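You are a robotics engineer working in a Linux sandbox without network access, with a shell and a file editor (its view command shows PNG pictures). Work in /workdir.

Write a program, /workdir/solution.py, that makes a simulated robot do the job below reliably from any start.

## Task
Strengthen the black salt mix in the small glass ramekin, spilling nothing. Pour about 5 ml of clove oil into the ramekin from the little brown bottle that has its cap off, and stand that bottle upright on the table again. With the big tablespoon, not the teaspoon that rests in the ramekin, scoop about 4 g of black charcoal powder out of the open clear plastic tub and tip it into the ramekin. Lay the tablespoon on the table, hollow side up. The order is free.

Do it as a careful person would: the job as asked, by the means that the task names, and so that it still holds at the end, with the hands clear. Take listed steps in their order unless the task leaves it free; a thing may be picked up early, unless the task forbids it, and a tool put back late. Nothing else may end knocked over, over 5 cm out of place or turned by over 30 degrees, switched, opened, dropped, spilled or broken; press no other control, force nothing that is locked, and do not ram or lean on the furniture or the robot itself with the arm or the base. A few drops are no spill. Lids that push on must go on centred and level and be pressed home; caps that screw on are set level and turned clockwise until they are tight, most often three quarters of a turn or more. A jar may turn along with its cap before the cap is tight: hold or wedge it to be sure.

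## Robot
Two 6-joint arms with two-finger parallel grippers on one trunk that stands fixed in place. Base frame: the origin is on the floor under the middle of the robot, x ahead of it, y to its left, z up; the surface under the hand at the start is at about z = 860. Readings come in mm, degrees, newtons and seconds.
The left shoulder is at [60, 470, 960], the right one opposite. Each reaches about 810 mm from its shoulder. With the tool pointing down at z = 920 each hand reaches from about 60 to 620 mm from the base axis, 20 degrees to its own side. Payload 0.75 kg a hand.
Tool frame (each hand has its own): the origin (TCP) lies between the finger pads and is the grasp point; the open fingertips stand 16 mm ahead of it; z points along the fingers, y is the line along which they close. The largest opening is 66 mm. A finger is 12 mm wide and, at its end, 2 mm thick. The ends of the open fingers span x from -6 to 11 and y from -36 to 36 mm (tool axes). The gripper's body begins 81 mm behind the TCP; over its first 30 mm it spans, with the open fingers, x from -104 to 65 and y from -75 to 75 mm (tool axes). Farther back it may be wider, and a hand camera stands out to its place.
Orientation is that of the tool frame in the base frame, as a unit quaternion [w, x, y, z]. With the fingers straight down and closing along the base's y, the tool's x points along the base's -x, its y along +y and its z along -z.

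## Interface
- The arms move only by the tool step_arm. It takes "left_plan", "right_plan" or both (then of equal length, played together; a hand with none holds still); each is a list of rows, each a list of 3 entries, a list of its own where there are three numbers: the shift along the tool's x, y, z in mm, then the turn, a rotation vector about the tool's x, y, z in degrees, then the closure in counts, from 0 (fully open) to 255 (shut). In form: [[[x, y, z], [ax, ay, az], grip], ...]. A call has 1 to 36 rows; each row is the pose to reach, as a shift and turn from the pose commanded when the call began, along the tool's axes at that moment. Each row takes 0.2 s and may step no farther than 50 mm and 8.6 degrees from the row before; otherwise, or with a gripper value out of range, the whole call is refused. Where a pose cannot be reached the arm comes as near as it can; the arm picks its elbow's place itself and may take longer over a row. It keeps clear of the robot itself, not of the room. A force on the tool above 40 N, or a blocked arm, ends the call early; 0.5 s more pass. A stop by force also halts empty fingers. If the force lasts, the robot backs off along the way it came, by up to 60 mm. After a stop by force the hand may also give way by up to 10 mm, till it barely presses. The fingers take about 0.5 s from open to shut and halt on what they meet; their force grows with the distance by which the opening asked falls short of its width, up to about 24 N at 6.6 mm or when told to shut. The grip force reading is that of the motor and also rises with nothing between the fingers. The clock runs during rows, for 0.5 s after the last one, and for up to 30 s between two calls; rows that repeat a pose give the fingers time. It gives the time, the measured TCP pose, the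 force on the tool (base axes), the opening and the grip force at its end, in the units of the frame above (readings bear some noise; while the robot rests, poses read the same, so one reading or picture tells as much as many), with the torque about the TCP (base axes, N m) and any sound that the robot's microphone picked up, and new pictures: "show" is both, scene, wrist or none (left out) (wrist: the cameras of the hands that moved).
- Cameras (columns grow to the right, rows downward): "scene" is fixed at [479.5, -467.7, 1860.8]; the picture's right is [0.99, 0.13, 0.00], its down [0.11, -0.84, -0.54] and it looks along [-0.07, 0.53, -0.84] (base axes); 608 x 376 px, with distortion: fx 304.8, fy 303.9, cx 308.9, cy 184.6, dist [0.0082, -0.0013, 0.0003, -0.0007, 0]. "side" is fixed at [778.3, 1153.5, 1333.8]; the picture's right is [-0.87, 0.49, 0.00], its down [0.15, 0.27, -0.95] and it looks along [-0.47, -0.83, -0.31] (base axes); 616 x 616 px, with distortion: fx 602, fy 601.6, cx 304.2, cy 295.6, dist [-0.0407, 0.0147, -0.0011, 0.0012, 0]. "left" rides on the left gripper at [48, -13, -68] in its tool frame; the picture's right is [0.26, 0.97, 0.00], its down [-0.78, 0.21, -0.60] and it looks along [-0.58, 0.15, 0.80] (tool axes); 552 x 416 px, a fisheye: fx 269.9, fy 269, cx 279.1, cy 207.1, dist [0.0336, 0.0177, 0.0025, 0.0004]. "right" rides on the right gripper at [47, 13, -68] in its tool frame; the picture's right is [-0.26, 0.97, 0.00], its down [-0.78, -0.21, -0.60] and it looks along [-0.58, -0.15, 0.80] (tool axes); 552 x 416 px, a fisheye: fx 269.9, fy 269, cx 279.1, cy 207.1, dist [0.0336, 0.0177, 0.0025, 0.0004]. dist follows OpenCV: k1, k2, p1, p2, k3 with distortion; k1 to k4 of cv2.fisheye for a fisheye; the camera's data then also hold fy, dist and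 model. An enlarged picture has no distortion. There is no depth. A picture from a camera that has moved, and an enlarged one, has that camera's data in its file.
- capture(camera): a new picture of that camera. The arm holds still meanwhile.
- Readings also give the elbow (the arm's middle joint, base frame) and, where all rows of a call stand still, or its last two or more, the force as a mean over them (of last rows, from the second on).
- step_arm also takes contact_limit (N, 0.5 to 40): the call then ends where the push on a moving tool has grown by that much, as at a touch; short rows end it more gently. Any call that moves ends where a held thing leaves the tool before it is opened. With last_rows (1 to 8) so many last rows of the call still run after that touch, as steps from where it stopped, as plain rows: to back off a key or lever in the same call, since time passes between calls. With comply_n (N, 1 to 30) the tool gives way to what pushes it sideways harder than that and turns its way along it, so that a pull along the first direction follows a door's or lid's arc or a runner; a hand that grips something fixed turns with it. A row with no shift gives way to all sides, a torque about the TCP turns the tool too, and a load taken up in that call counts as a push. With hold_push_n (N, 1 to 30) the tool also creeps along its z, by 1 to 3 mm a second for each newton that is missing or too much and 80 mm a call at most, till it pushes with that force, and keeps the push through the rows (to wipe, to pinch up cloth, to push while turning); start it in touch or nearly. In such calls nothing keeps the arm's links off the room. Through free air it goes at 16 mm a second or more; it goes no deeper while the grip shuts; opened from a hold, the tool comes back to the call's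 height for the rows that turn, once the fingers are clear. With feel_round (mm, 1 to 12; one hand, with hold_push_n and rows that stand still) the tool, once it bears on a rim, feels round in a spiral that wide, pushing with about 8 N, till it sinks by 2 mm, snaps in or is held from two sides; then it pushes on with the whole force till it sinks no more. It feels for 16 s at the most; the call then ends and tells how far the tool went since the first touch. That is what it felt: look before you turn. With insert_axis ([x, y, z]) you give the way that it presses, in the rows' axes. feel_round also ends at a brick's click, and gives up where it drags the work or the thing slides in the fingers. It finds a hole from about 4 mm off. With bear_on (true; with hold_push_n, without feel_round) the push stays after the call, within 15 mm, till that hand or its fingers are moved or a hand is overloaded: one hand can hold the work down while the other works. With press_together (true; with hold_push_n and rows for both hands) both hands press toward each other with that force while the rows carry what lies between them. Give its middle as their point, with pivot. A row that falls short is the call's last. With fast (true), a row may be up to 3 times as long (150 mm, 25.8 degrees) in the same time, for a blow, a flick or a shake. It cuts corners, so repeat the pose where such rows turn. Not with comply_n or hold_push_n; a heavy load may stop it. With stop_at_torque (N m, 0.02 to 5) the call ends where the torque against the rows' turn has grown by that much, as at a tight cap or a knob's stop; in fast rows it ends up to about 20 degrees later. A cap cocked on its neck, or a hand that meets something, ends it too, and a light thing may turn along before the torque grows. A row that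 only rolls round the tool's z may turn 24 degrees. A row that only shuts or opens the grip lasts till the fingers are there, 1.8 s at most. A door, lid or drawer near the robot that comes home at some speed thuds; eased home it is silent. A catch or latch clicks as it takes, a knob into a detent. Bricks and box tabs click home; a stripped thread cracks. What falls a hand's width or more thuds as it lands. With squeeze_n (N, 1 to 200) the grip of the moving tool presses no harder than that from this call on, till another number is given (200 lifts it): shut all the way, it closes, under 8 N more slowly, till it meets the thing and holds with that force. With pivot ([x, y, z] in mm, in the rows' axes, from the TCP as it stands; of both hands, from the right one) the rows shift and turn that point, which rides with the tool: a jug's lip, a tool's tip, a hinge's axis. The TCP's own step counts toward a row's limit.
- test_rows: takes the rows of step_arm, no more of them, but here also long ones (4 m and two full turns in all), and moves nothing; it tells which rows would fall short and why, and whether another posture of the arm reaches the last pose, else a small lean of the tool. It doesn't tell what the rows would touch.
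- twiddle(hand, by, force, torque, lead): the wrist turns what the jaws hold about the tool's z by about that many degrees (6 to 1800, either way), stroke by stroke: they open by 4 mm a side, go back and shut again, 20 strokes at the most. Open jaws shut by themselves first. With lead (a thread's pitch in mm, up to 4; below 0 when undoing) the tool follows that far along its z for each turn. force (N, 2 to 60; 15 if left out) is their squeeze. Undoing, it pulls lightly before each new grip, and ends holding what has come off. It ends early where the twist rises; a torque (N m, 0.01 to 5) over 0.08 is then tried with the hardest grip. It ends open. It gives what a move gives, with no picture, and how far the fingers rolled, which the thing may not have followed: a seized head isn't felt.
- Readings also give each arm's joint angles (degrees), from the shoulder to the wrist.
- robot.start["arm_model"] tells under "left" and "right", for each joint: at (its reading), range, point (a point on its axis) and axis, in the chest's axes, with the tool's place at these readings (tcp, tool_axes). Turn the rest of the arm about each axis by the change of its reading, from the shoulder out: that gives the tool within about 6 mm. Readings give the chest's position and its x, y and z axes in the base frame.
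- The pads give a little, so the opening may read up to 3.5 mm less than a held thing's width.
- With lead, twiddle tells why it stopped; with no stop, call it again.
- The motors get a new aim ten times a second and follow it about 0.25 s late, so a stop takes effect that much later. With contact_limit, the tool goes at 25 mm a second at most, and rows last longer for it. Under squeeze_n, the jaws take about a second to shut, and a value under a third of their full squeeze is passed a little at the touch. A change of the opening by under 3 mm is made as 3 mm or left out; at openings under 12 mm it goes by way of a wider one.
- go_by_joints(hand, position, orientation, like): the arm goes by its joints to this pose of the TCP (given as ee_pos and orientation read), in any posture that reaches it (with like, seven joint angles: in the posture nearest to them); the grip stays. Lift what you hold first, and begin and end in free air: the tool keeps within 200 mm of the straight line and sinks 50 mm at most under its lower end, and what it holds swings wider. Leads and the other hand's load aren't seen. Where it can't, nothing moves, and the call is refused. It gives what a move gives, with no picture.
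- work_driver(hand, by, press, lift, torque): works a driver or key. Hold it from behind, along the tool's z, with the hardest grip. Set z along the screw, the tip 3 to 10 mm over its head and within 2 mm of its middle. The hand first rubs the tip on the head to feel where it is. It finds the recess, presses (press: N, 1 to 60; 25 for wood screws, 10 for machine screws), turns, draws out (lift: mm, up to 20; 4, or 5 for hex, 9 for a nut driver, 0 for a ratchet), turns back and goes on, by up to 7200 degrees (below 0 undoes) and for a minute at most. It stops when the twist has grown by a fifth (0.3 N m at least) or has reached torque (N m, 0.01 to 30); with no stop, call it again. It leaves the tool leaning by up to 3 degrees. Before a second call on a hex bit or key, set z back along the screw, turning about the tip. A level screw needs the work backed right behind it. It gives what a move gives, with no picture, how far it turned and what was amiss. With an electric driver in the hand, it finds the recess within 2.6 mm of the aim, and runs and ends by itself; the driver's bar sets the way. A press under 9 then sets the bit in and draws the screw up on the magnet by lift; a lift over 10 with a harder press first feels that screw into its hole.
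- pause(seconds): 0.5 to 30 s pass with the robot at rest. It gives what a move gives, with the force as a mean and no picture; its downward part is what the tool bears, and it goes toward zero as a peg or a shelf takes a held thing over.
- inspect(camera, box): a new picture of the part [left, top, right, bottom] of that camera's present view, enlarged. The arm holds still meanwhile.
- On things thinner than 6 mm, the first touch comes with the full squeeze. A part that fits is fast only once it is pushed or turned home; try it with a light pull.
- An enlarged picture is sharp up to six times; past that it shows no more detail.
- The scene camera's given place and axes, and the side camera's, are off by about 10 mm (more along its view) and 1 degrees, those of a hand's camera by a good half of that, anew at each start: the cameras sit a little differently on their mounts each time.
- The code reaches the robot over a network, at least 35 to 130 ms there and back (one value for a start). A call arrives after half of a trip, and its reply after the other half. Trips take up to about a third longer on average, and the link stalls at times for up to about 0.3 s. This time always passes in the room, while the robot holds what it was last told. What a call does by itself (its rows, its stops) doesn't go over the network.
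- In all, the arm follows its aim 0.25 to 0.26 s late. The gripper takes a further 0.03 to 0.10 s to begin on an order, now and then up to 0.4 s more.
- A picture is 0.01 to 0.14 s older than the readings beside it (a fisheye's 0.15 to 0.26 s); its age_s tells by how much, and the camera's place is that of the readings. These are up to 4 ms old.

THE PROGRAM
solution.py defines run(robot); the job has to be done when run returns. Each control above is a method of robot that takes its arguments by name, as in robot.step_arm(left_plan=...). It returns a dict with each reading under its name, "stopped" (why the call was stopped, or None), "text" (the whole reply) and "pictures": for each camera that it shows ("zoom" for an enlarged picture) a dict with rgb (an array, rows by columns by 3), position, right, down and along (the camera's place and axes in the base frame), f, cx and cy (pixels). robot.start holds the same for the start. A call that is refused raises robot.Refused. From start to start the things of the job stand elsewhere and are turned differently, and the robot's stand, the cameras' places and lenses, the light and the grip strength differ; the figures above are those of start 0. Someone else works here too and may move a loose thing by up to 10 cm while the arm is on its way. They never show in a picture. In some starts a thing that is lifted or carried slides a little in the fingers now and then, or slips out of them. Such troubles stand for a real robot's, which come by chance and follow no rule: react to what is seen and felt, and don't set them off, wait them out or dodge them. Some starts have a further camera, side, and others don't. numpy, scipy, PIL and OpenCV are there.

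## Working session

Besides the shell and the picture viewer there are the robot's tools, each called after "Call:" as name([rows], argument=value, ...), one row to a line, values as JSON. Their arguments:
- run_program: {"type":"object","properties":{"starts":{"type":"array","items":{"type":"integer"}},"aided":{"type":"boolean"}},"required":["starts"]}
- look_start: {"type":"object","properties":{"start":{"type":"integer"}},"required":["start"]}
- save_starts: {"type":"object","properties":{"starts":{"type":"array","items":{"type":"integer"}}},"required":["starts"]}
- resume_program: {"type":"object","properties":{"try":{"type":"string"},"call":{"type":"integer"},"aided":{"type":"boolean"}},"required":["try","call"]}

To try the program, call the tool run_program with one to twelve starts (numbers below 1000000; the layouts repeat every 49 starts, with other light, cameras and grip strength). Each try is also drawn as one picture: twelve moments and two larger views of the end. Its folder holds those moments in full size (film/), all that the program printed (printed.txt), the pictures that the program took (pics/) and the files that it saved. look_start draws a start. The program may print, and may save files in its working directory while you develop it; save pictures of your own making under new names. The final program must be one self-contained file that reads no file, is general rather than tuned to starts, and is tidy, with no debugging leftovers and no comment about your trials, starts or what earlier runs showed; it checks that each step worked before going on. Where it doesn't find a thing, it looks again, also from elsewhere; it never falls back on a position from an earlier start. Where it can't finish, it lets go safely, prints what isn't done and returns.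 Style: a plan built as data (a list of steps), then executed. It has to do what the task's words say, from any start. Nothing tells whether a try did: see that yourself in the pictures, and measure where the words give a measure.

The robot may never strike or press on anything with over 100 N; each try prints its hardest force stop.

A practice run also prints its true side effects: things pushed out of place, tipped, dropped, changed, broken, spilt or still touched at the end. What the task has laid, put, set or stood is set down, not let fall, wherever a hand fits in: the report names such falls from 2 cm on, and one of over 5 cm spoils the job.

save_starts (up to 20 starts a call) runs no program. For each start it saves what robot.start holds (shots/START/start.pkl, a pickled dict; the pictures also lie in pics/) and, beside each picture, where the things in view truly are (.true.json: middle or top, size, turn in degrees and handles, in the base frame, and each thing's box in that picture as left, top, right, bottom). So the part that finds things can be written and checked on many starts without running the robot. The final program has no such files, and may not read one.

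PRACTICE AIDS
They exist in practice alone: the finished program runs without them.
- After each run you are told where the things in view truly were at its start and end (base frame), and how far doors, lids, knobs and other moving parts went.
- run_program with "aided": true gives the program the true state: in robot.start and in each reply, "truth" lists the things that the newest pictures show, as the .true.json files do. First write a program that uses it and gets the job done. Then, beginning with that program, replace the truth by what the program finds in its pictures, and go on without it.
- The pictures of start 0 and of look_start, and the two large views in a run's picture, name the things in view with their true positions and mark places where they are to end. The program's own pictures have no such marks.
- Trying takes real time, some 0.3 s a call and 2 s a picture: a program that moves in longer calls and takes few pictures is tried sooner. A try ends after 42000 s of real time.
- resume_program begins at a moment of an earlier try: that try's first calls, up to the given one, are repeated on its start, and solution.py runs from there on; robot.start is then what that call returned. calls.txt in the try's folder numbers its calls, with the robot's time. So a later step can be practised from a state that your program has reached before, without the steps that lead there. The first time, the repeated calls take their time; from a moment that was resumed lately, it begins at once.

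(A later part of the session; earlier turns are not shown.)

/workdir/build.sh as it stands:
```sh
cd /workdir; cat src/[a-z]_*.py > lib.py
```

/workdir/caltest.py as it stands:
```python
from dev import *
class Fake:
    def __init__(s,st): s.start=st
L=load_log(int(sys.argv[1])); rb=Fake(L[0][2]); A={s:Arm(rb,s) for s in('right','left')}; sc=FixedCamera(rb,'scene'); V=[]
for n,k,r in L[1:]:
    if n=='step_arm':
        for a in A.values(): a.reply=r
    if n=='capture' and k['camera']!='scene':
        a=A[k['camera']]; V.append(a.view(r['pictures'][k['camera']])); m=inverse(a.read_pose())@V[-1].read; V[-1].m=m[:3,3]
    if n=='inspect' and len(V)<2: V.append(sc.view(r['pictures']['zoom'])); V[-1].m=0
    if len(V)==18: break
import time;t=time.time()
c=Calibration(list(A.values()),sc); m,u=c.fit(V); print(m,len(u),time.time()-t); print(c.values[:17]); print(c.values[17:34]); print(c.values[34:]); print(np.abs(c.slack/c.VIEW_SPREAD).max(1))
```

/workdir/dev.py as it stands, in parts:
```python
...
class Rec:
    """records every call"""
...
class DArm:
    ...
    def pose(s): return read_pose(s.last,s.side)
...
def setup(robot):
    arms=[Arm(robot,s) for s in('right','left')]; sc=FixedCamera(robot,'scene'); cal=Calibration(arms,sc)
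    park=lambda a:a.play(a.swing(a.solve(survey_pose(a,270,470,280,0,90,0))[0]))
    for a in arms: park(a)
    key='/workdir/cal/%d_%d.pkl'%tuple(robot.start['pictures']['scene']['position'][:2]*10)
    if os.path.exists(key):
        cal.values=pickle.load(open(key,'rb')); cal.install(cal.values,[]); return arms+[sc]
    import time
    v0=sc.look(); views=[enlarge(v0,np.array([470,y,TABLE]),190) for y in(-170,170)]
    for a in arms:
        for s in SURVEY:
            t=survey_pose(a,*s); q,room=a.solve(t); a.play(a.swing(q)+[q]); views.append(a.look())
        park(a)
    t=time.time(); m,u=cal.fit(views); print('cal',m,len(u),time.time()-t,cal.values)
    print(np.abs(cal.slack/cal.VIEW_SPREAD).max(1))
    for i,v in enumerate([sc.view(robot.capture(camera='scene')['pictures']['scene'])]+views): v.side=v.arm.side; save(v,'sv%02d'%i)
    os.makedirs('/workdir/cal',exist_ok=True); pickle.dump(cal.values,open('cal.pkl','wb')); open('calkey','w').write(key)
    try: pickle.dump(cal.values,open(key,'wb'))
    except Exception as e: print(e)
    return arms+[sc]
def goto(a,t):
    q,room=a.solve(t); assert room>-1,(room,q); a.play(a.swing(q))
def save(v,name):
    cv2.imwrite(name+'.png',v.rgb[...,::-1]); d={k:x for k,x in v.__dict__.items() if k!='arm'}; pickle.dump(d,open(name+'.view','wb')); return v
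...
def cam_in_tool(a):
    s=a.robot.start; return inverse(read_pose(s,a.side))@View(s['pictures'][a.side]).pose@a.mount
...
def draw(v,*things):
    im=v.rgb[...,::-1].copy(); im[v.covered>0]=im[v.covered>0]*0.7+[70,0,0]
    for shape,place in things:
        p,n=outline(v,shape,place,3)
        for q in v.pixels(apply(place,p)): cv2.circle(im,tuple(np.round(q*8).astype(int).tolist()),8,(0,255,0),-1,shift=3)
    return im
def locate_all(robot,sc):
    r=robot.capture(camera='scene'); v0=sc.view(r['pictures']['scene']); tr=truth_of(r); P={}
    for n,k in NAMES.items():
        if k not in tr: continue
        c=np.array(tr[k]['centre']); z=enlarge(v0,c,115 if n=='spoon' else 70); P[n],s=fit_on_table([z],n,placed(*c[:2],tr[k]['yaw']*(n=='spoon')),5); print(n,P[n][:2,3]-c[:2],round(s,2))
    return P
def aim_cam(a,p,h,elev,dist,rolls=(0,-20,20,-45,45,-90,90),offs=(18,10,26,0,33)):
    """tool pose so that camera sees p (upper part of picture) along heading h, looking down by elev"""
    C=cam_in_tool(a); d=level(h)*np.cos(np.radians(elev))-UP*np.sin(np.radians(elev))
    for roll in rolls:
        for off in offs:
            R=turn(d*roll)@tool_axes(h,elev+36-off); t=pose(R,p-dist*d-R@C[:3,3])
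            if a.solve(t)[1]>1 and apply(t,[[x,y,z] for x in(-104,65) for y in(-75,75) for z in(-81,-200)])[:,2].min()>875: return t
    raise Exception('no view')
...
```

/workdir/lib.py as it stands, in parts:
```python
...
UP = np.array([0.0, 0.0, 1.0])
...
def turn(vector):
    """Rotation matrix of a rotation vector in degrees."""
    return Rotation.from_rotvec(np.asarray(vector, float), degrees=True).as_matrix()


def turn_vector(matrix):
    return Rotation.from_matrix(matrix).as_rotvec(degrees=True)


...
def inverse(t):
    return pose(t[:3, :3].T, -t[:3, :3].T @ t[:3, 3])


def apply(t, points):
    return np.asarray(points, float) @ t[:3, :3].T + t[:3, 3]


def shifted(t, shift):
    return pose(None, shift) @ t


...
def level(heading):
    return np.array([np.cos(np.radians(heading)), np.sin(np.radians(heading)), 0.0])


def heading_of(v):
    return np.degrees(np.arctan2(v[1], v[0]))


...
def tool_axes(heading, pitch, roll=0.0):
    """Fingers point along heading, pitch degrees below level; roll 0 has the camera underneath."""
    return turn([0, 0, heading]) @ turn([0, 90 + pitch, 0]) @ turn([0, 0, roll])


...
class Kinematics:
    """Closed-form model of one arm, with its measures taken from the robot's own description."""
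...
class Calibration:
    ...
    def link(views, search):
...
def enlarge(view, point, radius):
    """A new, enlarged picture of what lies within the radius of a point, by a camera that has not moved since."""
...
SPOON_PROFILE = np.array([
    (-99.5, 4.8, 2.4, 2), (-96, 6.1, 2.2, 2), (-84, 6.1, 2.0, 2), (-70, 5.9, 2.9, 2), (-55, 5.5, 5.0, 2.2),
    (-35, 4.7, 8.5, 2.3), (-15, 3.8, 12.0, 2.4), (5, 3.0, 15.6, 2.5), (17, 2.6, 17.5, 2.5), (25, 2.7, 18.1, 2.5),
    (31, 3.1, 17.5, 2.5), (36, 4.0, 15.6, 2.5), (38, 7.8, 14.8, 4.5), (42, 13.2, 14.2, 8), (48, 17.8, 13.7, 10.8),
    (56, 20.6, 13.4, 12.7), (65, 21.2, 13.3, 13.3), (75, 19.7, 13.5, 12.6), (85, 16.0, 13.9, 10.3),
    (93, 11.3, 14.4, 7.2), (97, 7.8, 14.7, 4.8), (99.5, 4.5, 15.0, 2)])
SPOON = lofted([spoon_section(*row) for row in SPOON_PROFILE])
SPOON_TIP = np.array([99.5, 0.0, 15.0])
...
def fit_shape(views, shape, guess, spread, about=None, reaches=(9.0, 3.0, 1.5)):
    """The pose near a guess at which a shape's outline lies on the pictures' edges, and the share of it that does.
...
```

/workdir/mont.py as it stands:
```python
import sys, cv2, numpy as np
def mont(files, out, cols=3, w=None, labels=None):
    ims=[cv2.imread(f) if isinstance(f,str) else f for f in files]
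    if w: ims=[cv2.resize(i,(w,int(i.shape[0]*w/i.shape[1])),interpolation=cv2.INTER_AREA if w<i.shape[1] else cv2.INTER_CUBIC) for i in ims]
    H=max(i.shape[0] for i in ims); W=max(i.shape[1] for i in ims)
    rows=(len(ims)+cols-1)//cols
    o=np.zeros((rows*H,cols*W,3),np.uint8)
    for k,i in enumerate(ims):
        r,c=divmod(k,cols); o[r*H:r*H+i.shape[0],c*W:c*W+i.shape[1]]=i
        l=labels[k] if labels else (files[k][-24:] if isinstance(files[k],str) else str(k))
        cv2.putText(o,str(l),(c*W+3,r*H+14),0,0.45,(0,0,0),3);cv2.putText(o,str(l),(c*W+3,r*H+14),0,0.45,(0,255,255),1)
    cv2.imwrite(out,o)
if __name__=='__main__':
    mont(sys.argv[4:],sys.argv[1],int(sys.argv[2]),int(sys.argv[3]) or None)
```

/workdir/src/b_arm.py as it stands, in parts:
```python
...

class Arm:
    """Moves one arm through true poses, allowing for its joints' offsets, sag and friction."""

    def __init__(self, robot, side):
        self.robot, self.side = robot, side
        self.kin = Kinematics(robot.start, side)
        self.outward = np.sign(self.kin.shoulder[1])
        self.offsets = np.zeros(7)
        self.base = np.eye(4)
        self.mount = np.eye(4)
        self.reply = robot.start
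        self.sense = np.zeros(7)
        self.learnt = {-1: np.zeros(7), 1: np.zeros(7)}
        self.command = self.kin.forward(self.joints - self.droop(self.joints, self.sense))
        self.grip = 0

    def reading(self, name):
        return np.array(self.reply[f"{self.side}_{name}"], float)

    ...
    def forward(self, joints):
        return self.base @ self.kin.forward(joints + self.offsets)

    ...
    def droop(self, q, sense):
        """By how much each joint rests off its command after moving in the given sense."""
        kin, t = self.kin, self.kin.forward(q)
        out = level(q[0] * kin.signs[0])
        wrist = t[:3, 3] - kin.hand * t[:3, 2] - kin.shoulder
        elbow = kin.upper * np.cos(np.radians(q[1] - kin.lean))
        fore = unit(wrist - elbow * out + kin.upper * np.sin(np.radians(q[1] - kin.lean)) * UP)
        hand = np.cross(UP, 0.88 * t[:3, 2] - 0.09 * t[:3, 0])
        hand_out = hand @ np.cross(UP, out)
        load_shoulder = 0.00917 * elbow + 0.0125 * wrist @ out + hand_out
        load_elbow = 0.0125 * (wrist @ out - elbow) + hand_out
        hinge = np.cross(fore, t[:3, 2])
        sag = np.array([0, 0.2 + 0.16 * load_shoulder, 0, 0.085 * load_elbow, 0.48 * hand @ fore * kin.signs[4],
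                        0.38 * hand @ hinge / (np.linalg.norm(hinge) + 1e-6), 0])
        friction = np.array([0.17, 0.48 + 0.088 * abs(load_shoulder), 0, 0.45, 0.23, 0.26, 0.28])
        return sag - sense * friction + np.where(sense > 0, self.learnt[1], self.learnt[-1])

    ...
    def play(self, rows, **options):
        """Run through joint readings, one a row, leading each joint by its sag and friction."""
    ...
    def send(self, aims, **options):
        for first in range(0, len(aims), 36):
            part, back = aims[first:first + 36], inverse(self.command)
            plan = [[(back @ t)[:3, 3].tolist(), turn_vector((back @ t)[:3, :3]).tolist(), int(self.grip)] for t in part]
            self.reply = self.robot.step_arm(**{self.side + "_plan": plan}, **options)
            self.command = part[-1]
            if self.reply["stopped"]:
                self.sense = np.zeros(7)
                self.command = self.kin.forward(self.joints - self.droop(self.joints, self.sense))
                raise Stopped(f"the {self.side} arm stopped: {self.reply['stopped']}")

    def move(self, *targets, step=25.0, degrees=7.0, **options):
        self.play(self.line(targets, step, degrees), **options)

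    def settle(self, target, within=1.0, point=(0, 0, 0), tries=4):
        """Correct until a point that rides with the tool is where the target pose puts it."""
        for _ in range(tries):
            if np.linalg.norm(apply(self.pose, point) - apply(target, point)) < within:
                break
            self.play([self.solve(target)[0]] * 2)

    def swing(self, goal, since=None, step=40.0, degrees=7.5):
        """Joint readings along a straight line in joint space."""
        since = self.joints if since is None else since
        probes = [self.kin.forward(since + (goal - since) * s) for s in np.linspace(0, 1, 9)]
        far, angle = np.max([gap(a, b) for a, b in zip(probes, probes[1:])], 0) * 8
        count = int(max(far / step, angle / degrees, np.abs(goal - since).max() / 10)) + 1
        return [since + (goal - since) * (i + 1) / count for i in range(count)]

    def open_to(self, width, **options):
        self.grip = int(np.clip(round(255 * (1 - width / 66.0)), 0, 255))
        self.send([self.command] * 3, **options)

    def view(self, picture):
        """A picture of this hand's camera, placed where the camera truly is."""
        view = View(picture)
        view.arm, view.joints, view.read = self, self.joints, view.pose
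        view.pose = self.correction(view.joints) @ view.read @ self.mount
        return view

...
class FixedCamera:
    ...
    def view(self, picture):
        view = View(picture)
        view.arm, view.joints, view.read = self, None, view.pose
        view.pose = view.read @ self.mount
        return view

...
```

View /workdir/v/a.jpg

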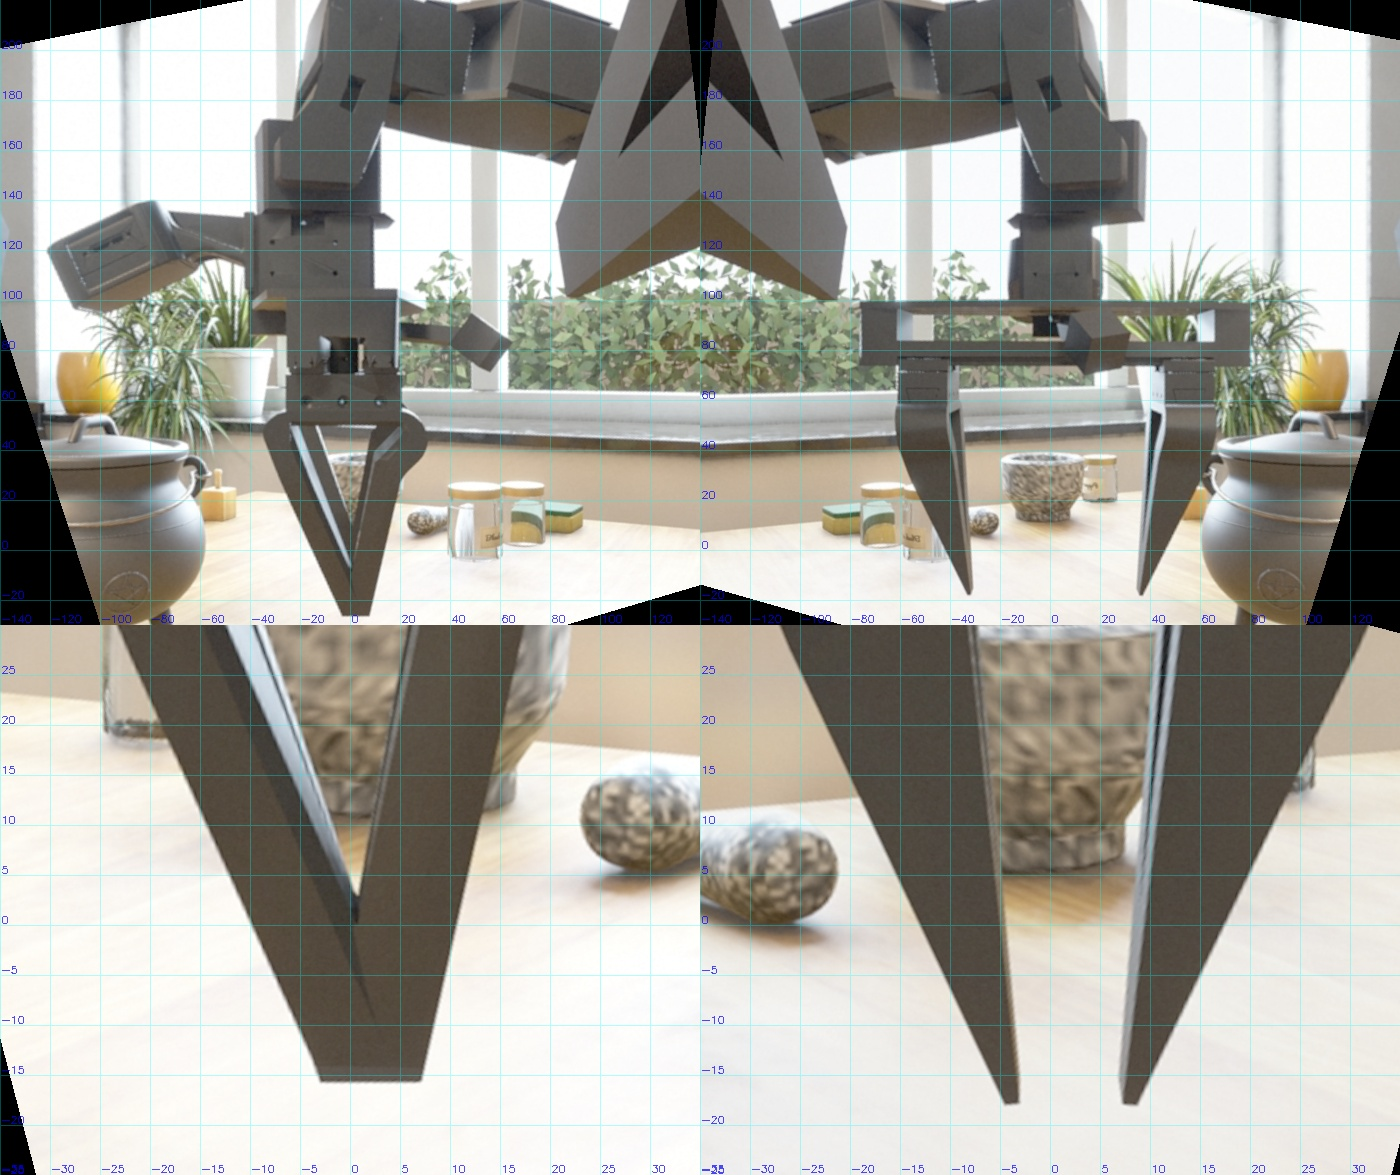

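```bash
cd /workdir
python3 - <<'E'
s=open('src/b_arm.py').read()
s=s.replace('''class Arm:
    """Moves''','''class Link:
    """The robot and its newest readings."""

    def __init__(self, robot):
        self.robot, self.reply = robot, robot.start


class Arm:
    """Moves''')
s=s.replace("    def __init__(self, robot, side):\n        self.robot, self.side = robot, side\n        self.kin = Kinematics(robot.start, side)","    def __init__(self, link, side):\n        self.link, self.robot, self.side = link, link.robot, side\n        self.kin = Kinematics(self.robot.start, side)")
s=s.replace("        self.reply = robot.start\n","").replace("self.reply[","self.link.reply[").replace("            self.reply = self.robot","            self.link.reply = self.robot")
s=s.replace('''    def swing(''','''    def rest(self):
        """Take the lead off the joints, so that friction holds them still."""
        self.sense = np.zeros(7)
        self.send([self.kin.forward(self.joints - (self.droop(self.joints, np.ones(7)) + self.droop(self.joints, -np.ones(7))) / 2)])

    def swing(''')
s=s.replace("np.where(sense > 0, self.learnt[1], self.learnt[-1])","((1 + sense) * self.learnt[1] + (1 - sense) * self.learnt[-1]) / 2").replace("(self.droop(self.joints, np.ones(7)) + self.droop(self.joints, -np.ones(7))) / 2","self.droop(self.joints, self.sense)")
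open('src/b_arm.py','w').write(s)
s=open('dev.py').read()
s=s.replace("arms=[Arm(robot,s) for","link=Link(robot); arms=[Arm(link,s) for").replace("a.play(a.swing(q)+[q]);","a.play(a.swing(q)); a.rest();")
s+='''
def spoon_at(T,h,r,z,th,roll=0,point=SPOON_TIP):
    R=turn([0,0,h])@turn([0,th,0])@turn([roll,0,0]); return pose(R,T[:3,3]+r*level(h)+z*UP-R@point)
UNDER=np.array([[u,0,np.interp(u,SPOON_PROFILE[:,0],SPOON_PROFILE[:,2]-SPOON_PROFILE[:,3])] for u in np.arange(-99,99.6,1.0)])
def flattest(r,z,m=3):
    for th in np.arange(-4,90,0.25):
        p=apply(spoon_at(np.eye(4),0,r,z,th),UNDER)
        if np.hypot(np.maximum(p[:,0]+41.5,0),np.maximum(p[:,2]-84,0))[p[:,0]>-50].min()>m: return th
def grasp_spoon(R,S,u=-40,g=50,tipz=1.5,sq=None):
    Rm=tool_axes(0,g); corner=np.array([7 if g<90 else -3,0,16]); G=pose(Rm,np.array([u,0,tipz])-Rm@corner); t=S@G
    R.open_to(34); goto(R,shifted(t,[0,0,130])); R.move(shifted(t,[0,0,20])); R.move(shifted(t,[0,0,5]),step=4); R.move(t,step=2);print('grasp err',R.pose[:3,3]-t[:3,3],R.reading('wrist_force')); R.rest()
    R.open_to(0,**({'squeeze_n':sq} if sq else {})); R.open_to(0); print('closed',R.pose[:3,3]-t[:3,3],R.reading('width'),R.reading('gripper_force'))
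    return inverse(R.pose)@S
def see_held(R,L,sc,H,name,robot,u=-40,v0=[]):
    if not v0: v0.append(sc.view(robot.start['pictures']['scene']))
    S=R.pose@H; lv=L.view(robot.start['pictures'][L.side]); lv.pose=L.pose@cam_in_tool(L)
    V=[enlarge(lv,apply(S,[30,0,10]),85),enlarge(v0[0],apply(S,[10,0,10]),100)]
    A=S@pose(None,[u,0,7]); F,s=fit_shape(V,SPOON,S,[2,5,2,2,1.5,2],A,reaches=(14,5,2,1.5)); E=inverse(A)@F@pose(None,[u,0,7])
    print(name,'held',turn_vector(E[:3,:3]),E[:3,3],round(s,2),'tip',apply(F,SPOON_TIP)-apply(S,SPOON_TIP),R.reading('width'))
    for i,v in enumerate(V): v.S=F; v.T=R.pose; save(v,name+str(i)); cv2.imwrite(name+'%dd.png'%i,draw(v,(SPOON,F)))
    return inverse(R.pose)@F
'''
open('dev.py','w').write(s)
s=open('caltest.py').read()
s=s.replace("A={s:Arm(rb,s)","lk=Link(rb); A={s:Arm(lk,s)").replace("for a in A.values(): a.reply=r","lk.reply=r")
open('caltest.py','w').write(s)
E
sh build.sh; cat > solution.py <<'E'
import sys; sys.path.insert(0,'/workdir')
from dev import *
def run(robot):
    robot=Rec(robot); sys.stdout=open('out.txt','w',1)
    R,L,sc=setup(robot); P=locate_all(robot,sc); T=P['tub']
    H=grasp_spoon(R,P['spoon'],g=45)
    R.move(shifted(R.pose,[0,0,20]),step=5); R.move(shifted(R.pose,[0,0,130]))
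    h=heading_of(T[:3,3]-R.kin.shoulder)
    at=lambda r,z,th,roll=0:spoon_at(T,h,r,z,th,roll)@inverse(H)
    goto(R,at(30,125,0)); R.rest()
    goto(L,aim_cam(L,T[:3,3]+[0,0,90],-70,25,260)); L.rest()
    H=see_held(R,L,sc,H,'a',robot)
    R.move(at(-6,105,68),at(-6,60,68)); R.settle(at(-6,45,68)); print(robot.n); see_held(R,L,sc,H,'b',robot)
    R.move(at(-6,20,68),at(0,9,66),*[at(r,8,flattest(r,8)) for r in (10,20,27,33)],step=3,degrees=2); print(apply(R.pose@H,SPOON_TIP)-T[:3,3]-33*level(h),R.reading('wrist_force'));see_held(R,L,sc,H,'c',robot)
    up=lambda zs:[at(33+0.055*z,z,flattest(33+0.055*z,z)) for z in zs]
    R.move(*up(range(12,50,4)),step=3,degrees=2); see_held(R,L,sc,H,'d',robot)
    R.move(*up(range(52,100,4)),step=3,degrees=2); see_held(R,L,sc,H,'e',robot)
    R.move(at(35,120,-3),at(170,120,-3),at(170,50,-3),step=8); see_held(R,L,sc,H,'f',robot)
    R.move(at(170,20,30),degrees=3,step=5); see_held(R,L,sc,H,'g',robot)
    R.move(at(130,20,55),degrees=3,step=5); see_held(R,L,sc,H,'h',robot)
E
```

```text
(no output)
```

Call:
run_program(starts=[8], aided=true)

```text
start 8: the program crashed; ended at 30 s after 23 calls; force stops 0; side effects: tablespoon is still touched; picture: runs/010_start8/film.png
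truly, at the start (base frame, mm): clove oil bottle middle [576.0, 297.0, 890.0], turned -154.0 degrees; glass ramekin middle [500.0, 54.0, 879.0], turned -90.0 degrees; oak table top [712.0, -186.0, 860.0], turned -89.0 degrees; tablespoon middle [521.0, -372.0, 869.0], turned -60.0 degrees; charcoal tub middle [399.0, -159.0, 902.0], turned -87.0 degrees; teaspoon middle [512.0, 90.0, 897.0], turned -106.0 degrees
truly, at the end (base frame, mm): clove oil bottle middle [576.0, 297.0, 890.0], turned -154.0 degrees; glass ramekin middle [500.0, 54.0, 879.0], turned -90.0 degrees; oak table top [712.0, -186.0, 860.0], turned -89.0 degrees; tablespoon middle [350.0, -204.0, 979.0], turned 42.0 degrees; charcoal tub middle [399.0, -159.0, 902.0], turned -87.0 degrees; teaspoon middle [512.0, 90.0, 897.0], turned -106.0 degrees; cauldron handle middle [755.0, -288.0, 993.0], turned to -0.0 degrees (shut 0.0, open 207.0); salt drum lid middle [796.0, -86.0, 996.0], turned -102.0 degrees
truly, parts that move: cauldron handle turns from 0 (shut) to 207 (open) degrees: -0 at the start, -0 to -0 on the way, -0 at the end
Traceback (most recent call last):
  File "solution.py", line 13, in run
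    R.move(at(-6,105,68),at(-6,60,68)); R.settle(at(-6,45,68)); print(robot.n); see_held(R,L,sc,H,'b',robot)
    ~~~~~~^^^^^^^^^^^^^^^^^^^^^^^^^^^^
  File "/workdir/lib.py", line 310, in move
    self.play(self.line(targets, step, degrees), **options)
              ~~~~~~~~~^^^^^^^^^^^^^^^^^^^^^^^^
  File "/workdir/lib.py", line 271, in line
    raise Trouble(f"the {self.side} arm cannot reach a pose on its way")
lib.Trouble: the right arm cannot reach a pose on its way
```

```bash
cd /workdir; d=$(ls -d runs/* | tail -1); cat $d/out.txt; rm v/a.jpg; cd $d; python3 /workdir/mont.py /workdir/v/a.jpg 4 450 a0d.png [b-h]0.png a1d.png [cef]1.png
```

```text
tub [1.53 0.69] 0.6
ramekin [ 1.13 -0.07] 0.49
bottle [ 0.98 -0.22] 0.56
spoon [ 2.16 -0.11] 0.58
grasp err [ 0.48 -0.53 -0.26] [-3.5 -1.1  6.1]
closed [ 0.37 -0.75 -0.28] 10.1 28.4
a held [ 1.97 -0.55  0.61] [ 2.12 -0.13  0.28] 0.38 tip [0.78 2.15 1.63] 10.1[ WARN:0@0.015] global loadsave.cpp:275 findDecoder imread_('[b-h]0.png'): can't open/read file: check file path/integrity
[ WARN:0@0.020] global loadsave.cpp:275 findDecoder imread_('[cef]1.png'): can't open/read file: check file path/integrity
Traceback (most recent call last):
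  File "/workdir/mont.py", line 14, in <module>
    mont(sys.argv[4:],sys.argv[1],int(sys.argv[2]),int(sys.argv[3]) or None)
    ~~~~^^^^^^^^^^^^^^^^^^^^^^^^^^^^^^^^^^^^^^^^^^^^^^^^^^^^^^^^^^^^^^^^^^^^
  File "/workdir/mont.py", line 4, in mont
    if w: ims=[cv2.resize(i,(w,int(i.shape[0]*w/i.shape[1])),interpolation=cv2.INTER_AREA if w<i.shape[1] else cv2.INTER_CUBIC) for i in ims]
                                   ^^^^^^^
AttributeError: 'NoneType' object has no attribute 'shape'
```

```bash
cd /workdir && ls && wc -l src/* dev.py solution.py
```

```text
__pycache__
build.sh
cal
caltest.py
dettest.py
dev.py
fit.py
fit2.py
fr.py
lib.py
mont.py
pics
runs
sfm.py
sfm2.py
shots
show.py
solution.py
src
start0
v
  181 src/a_geom.py
  183 src/b_arm.py
  172 src/c_calib.py
   44 src/d_shapes.py
  172 src/e_vision.py
  138 dev.py
   20 solution.py
  910 total
```

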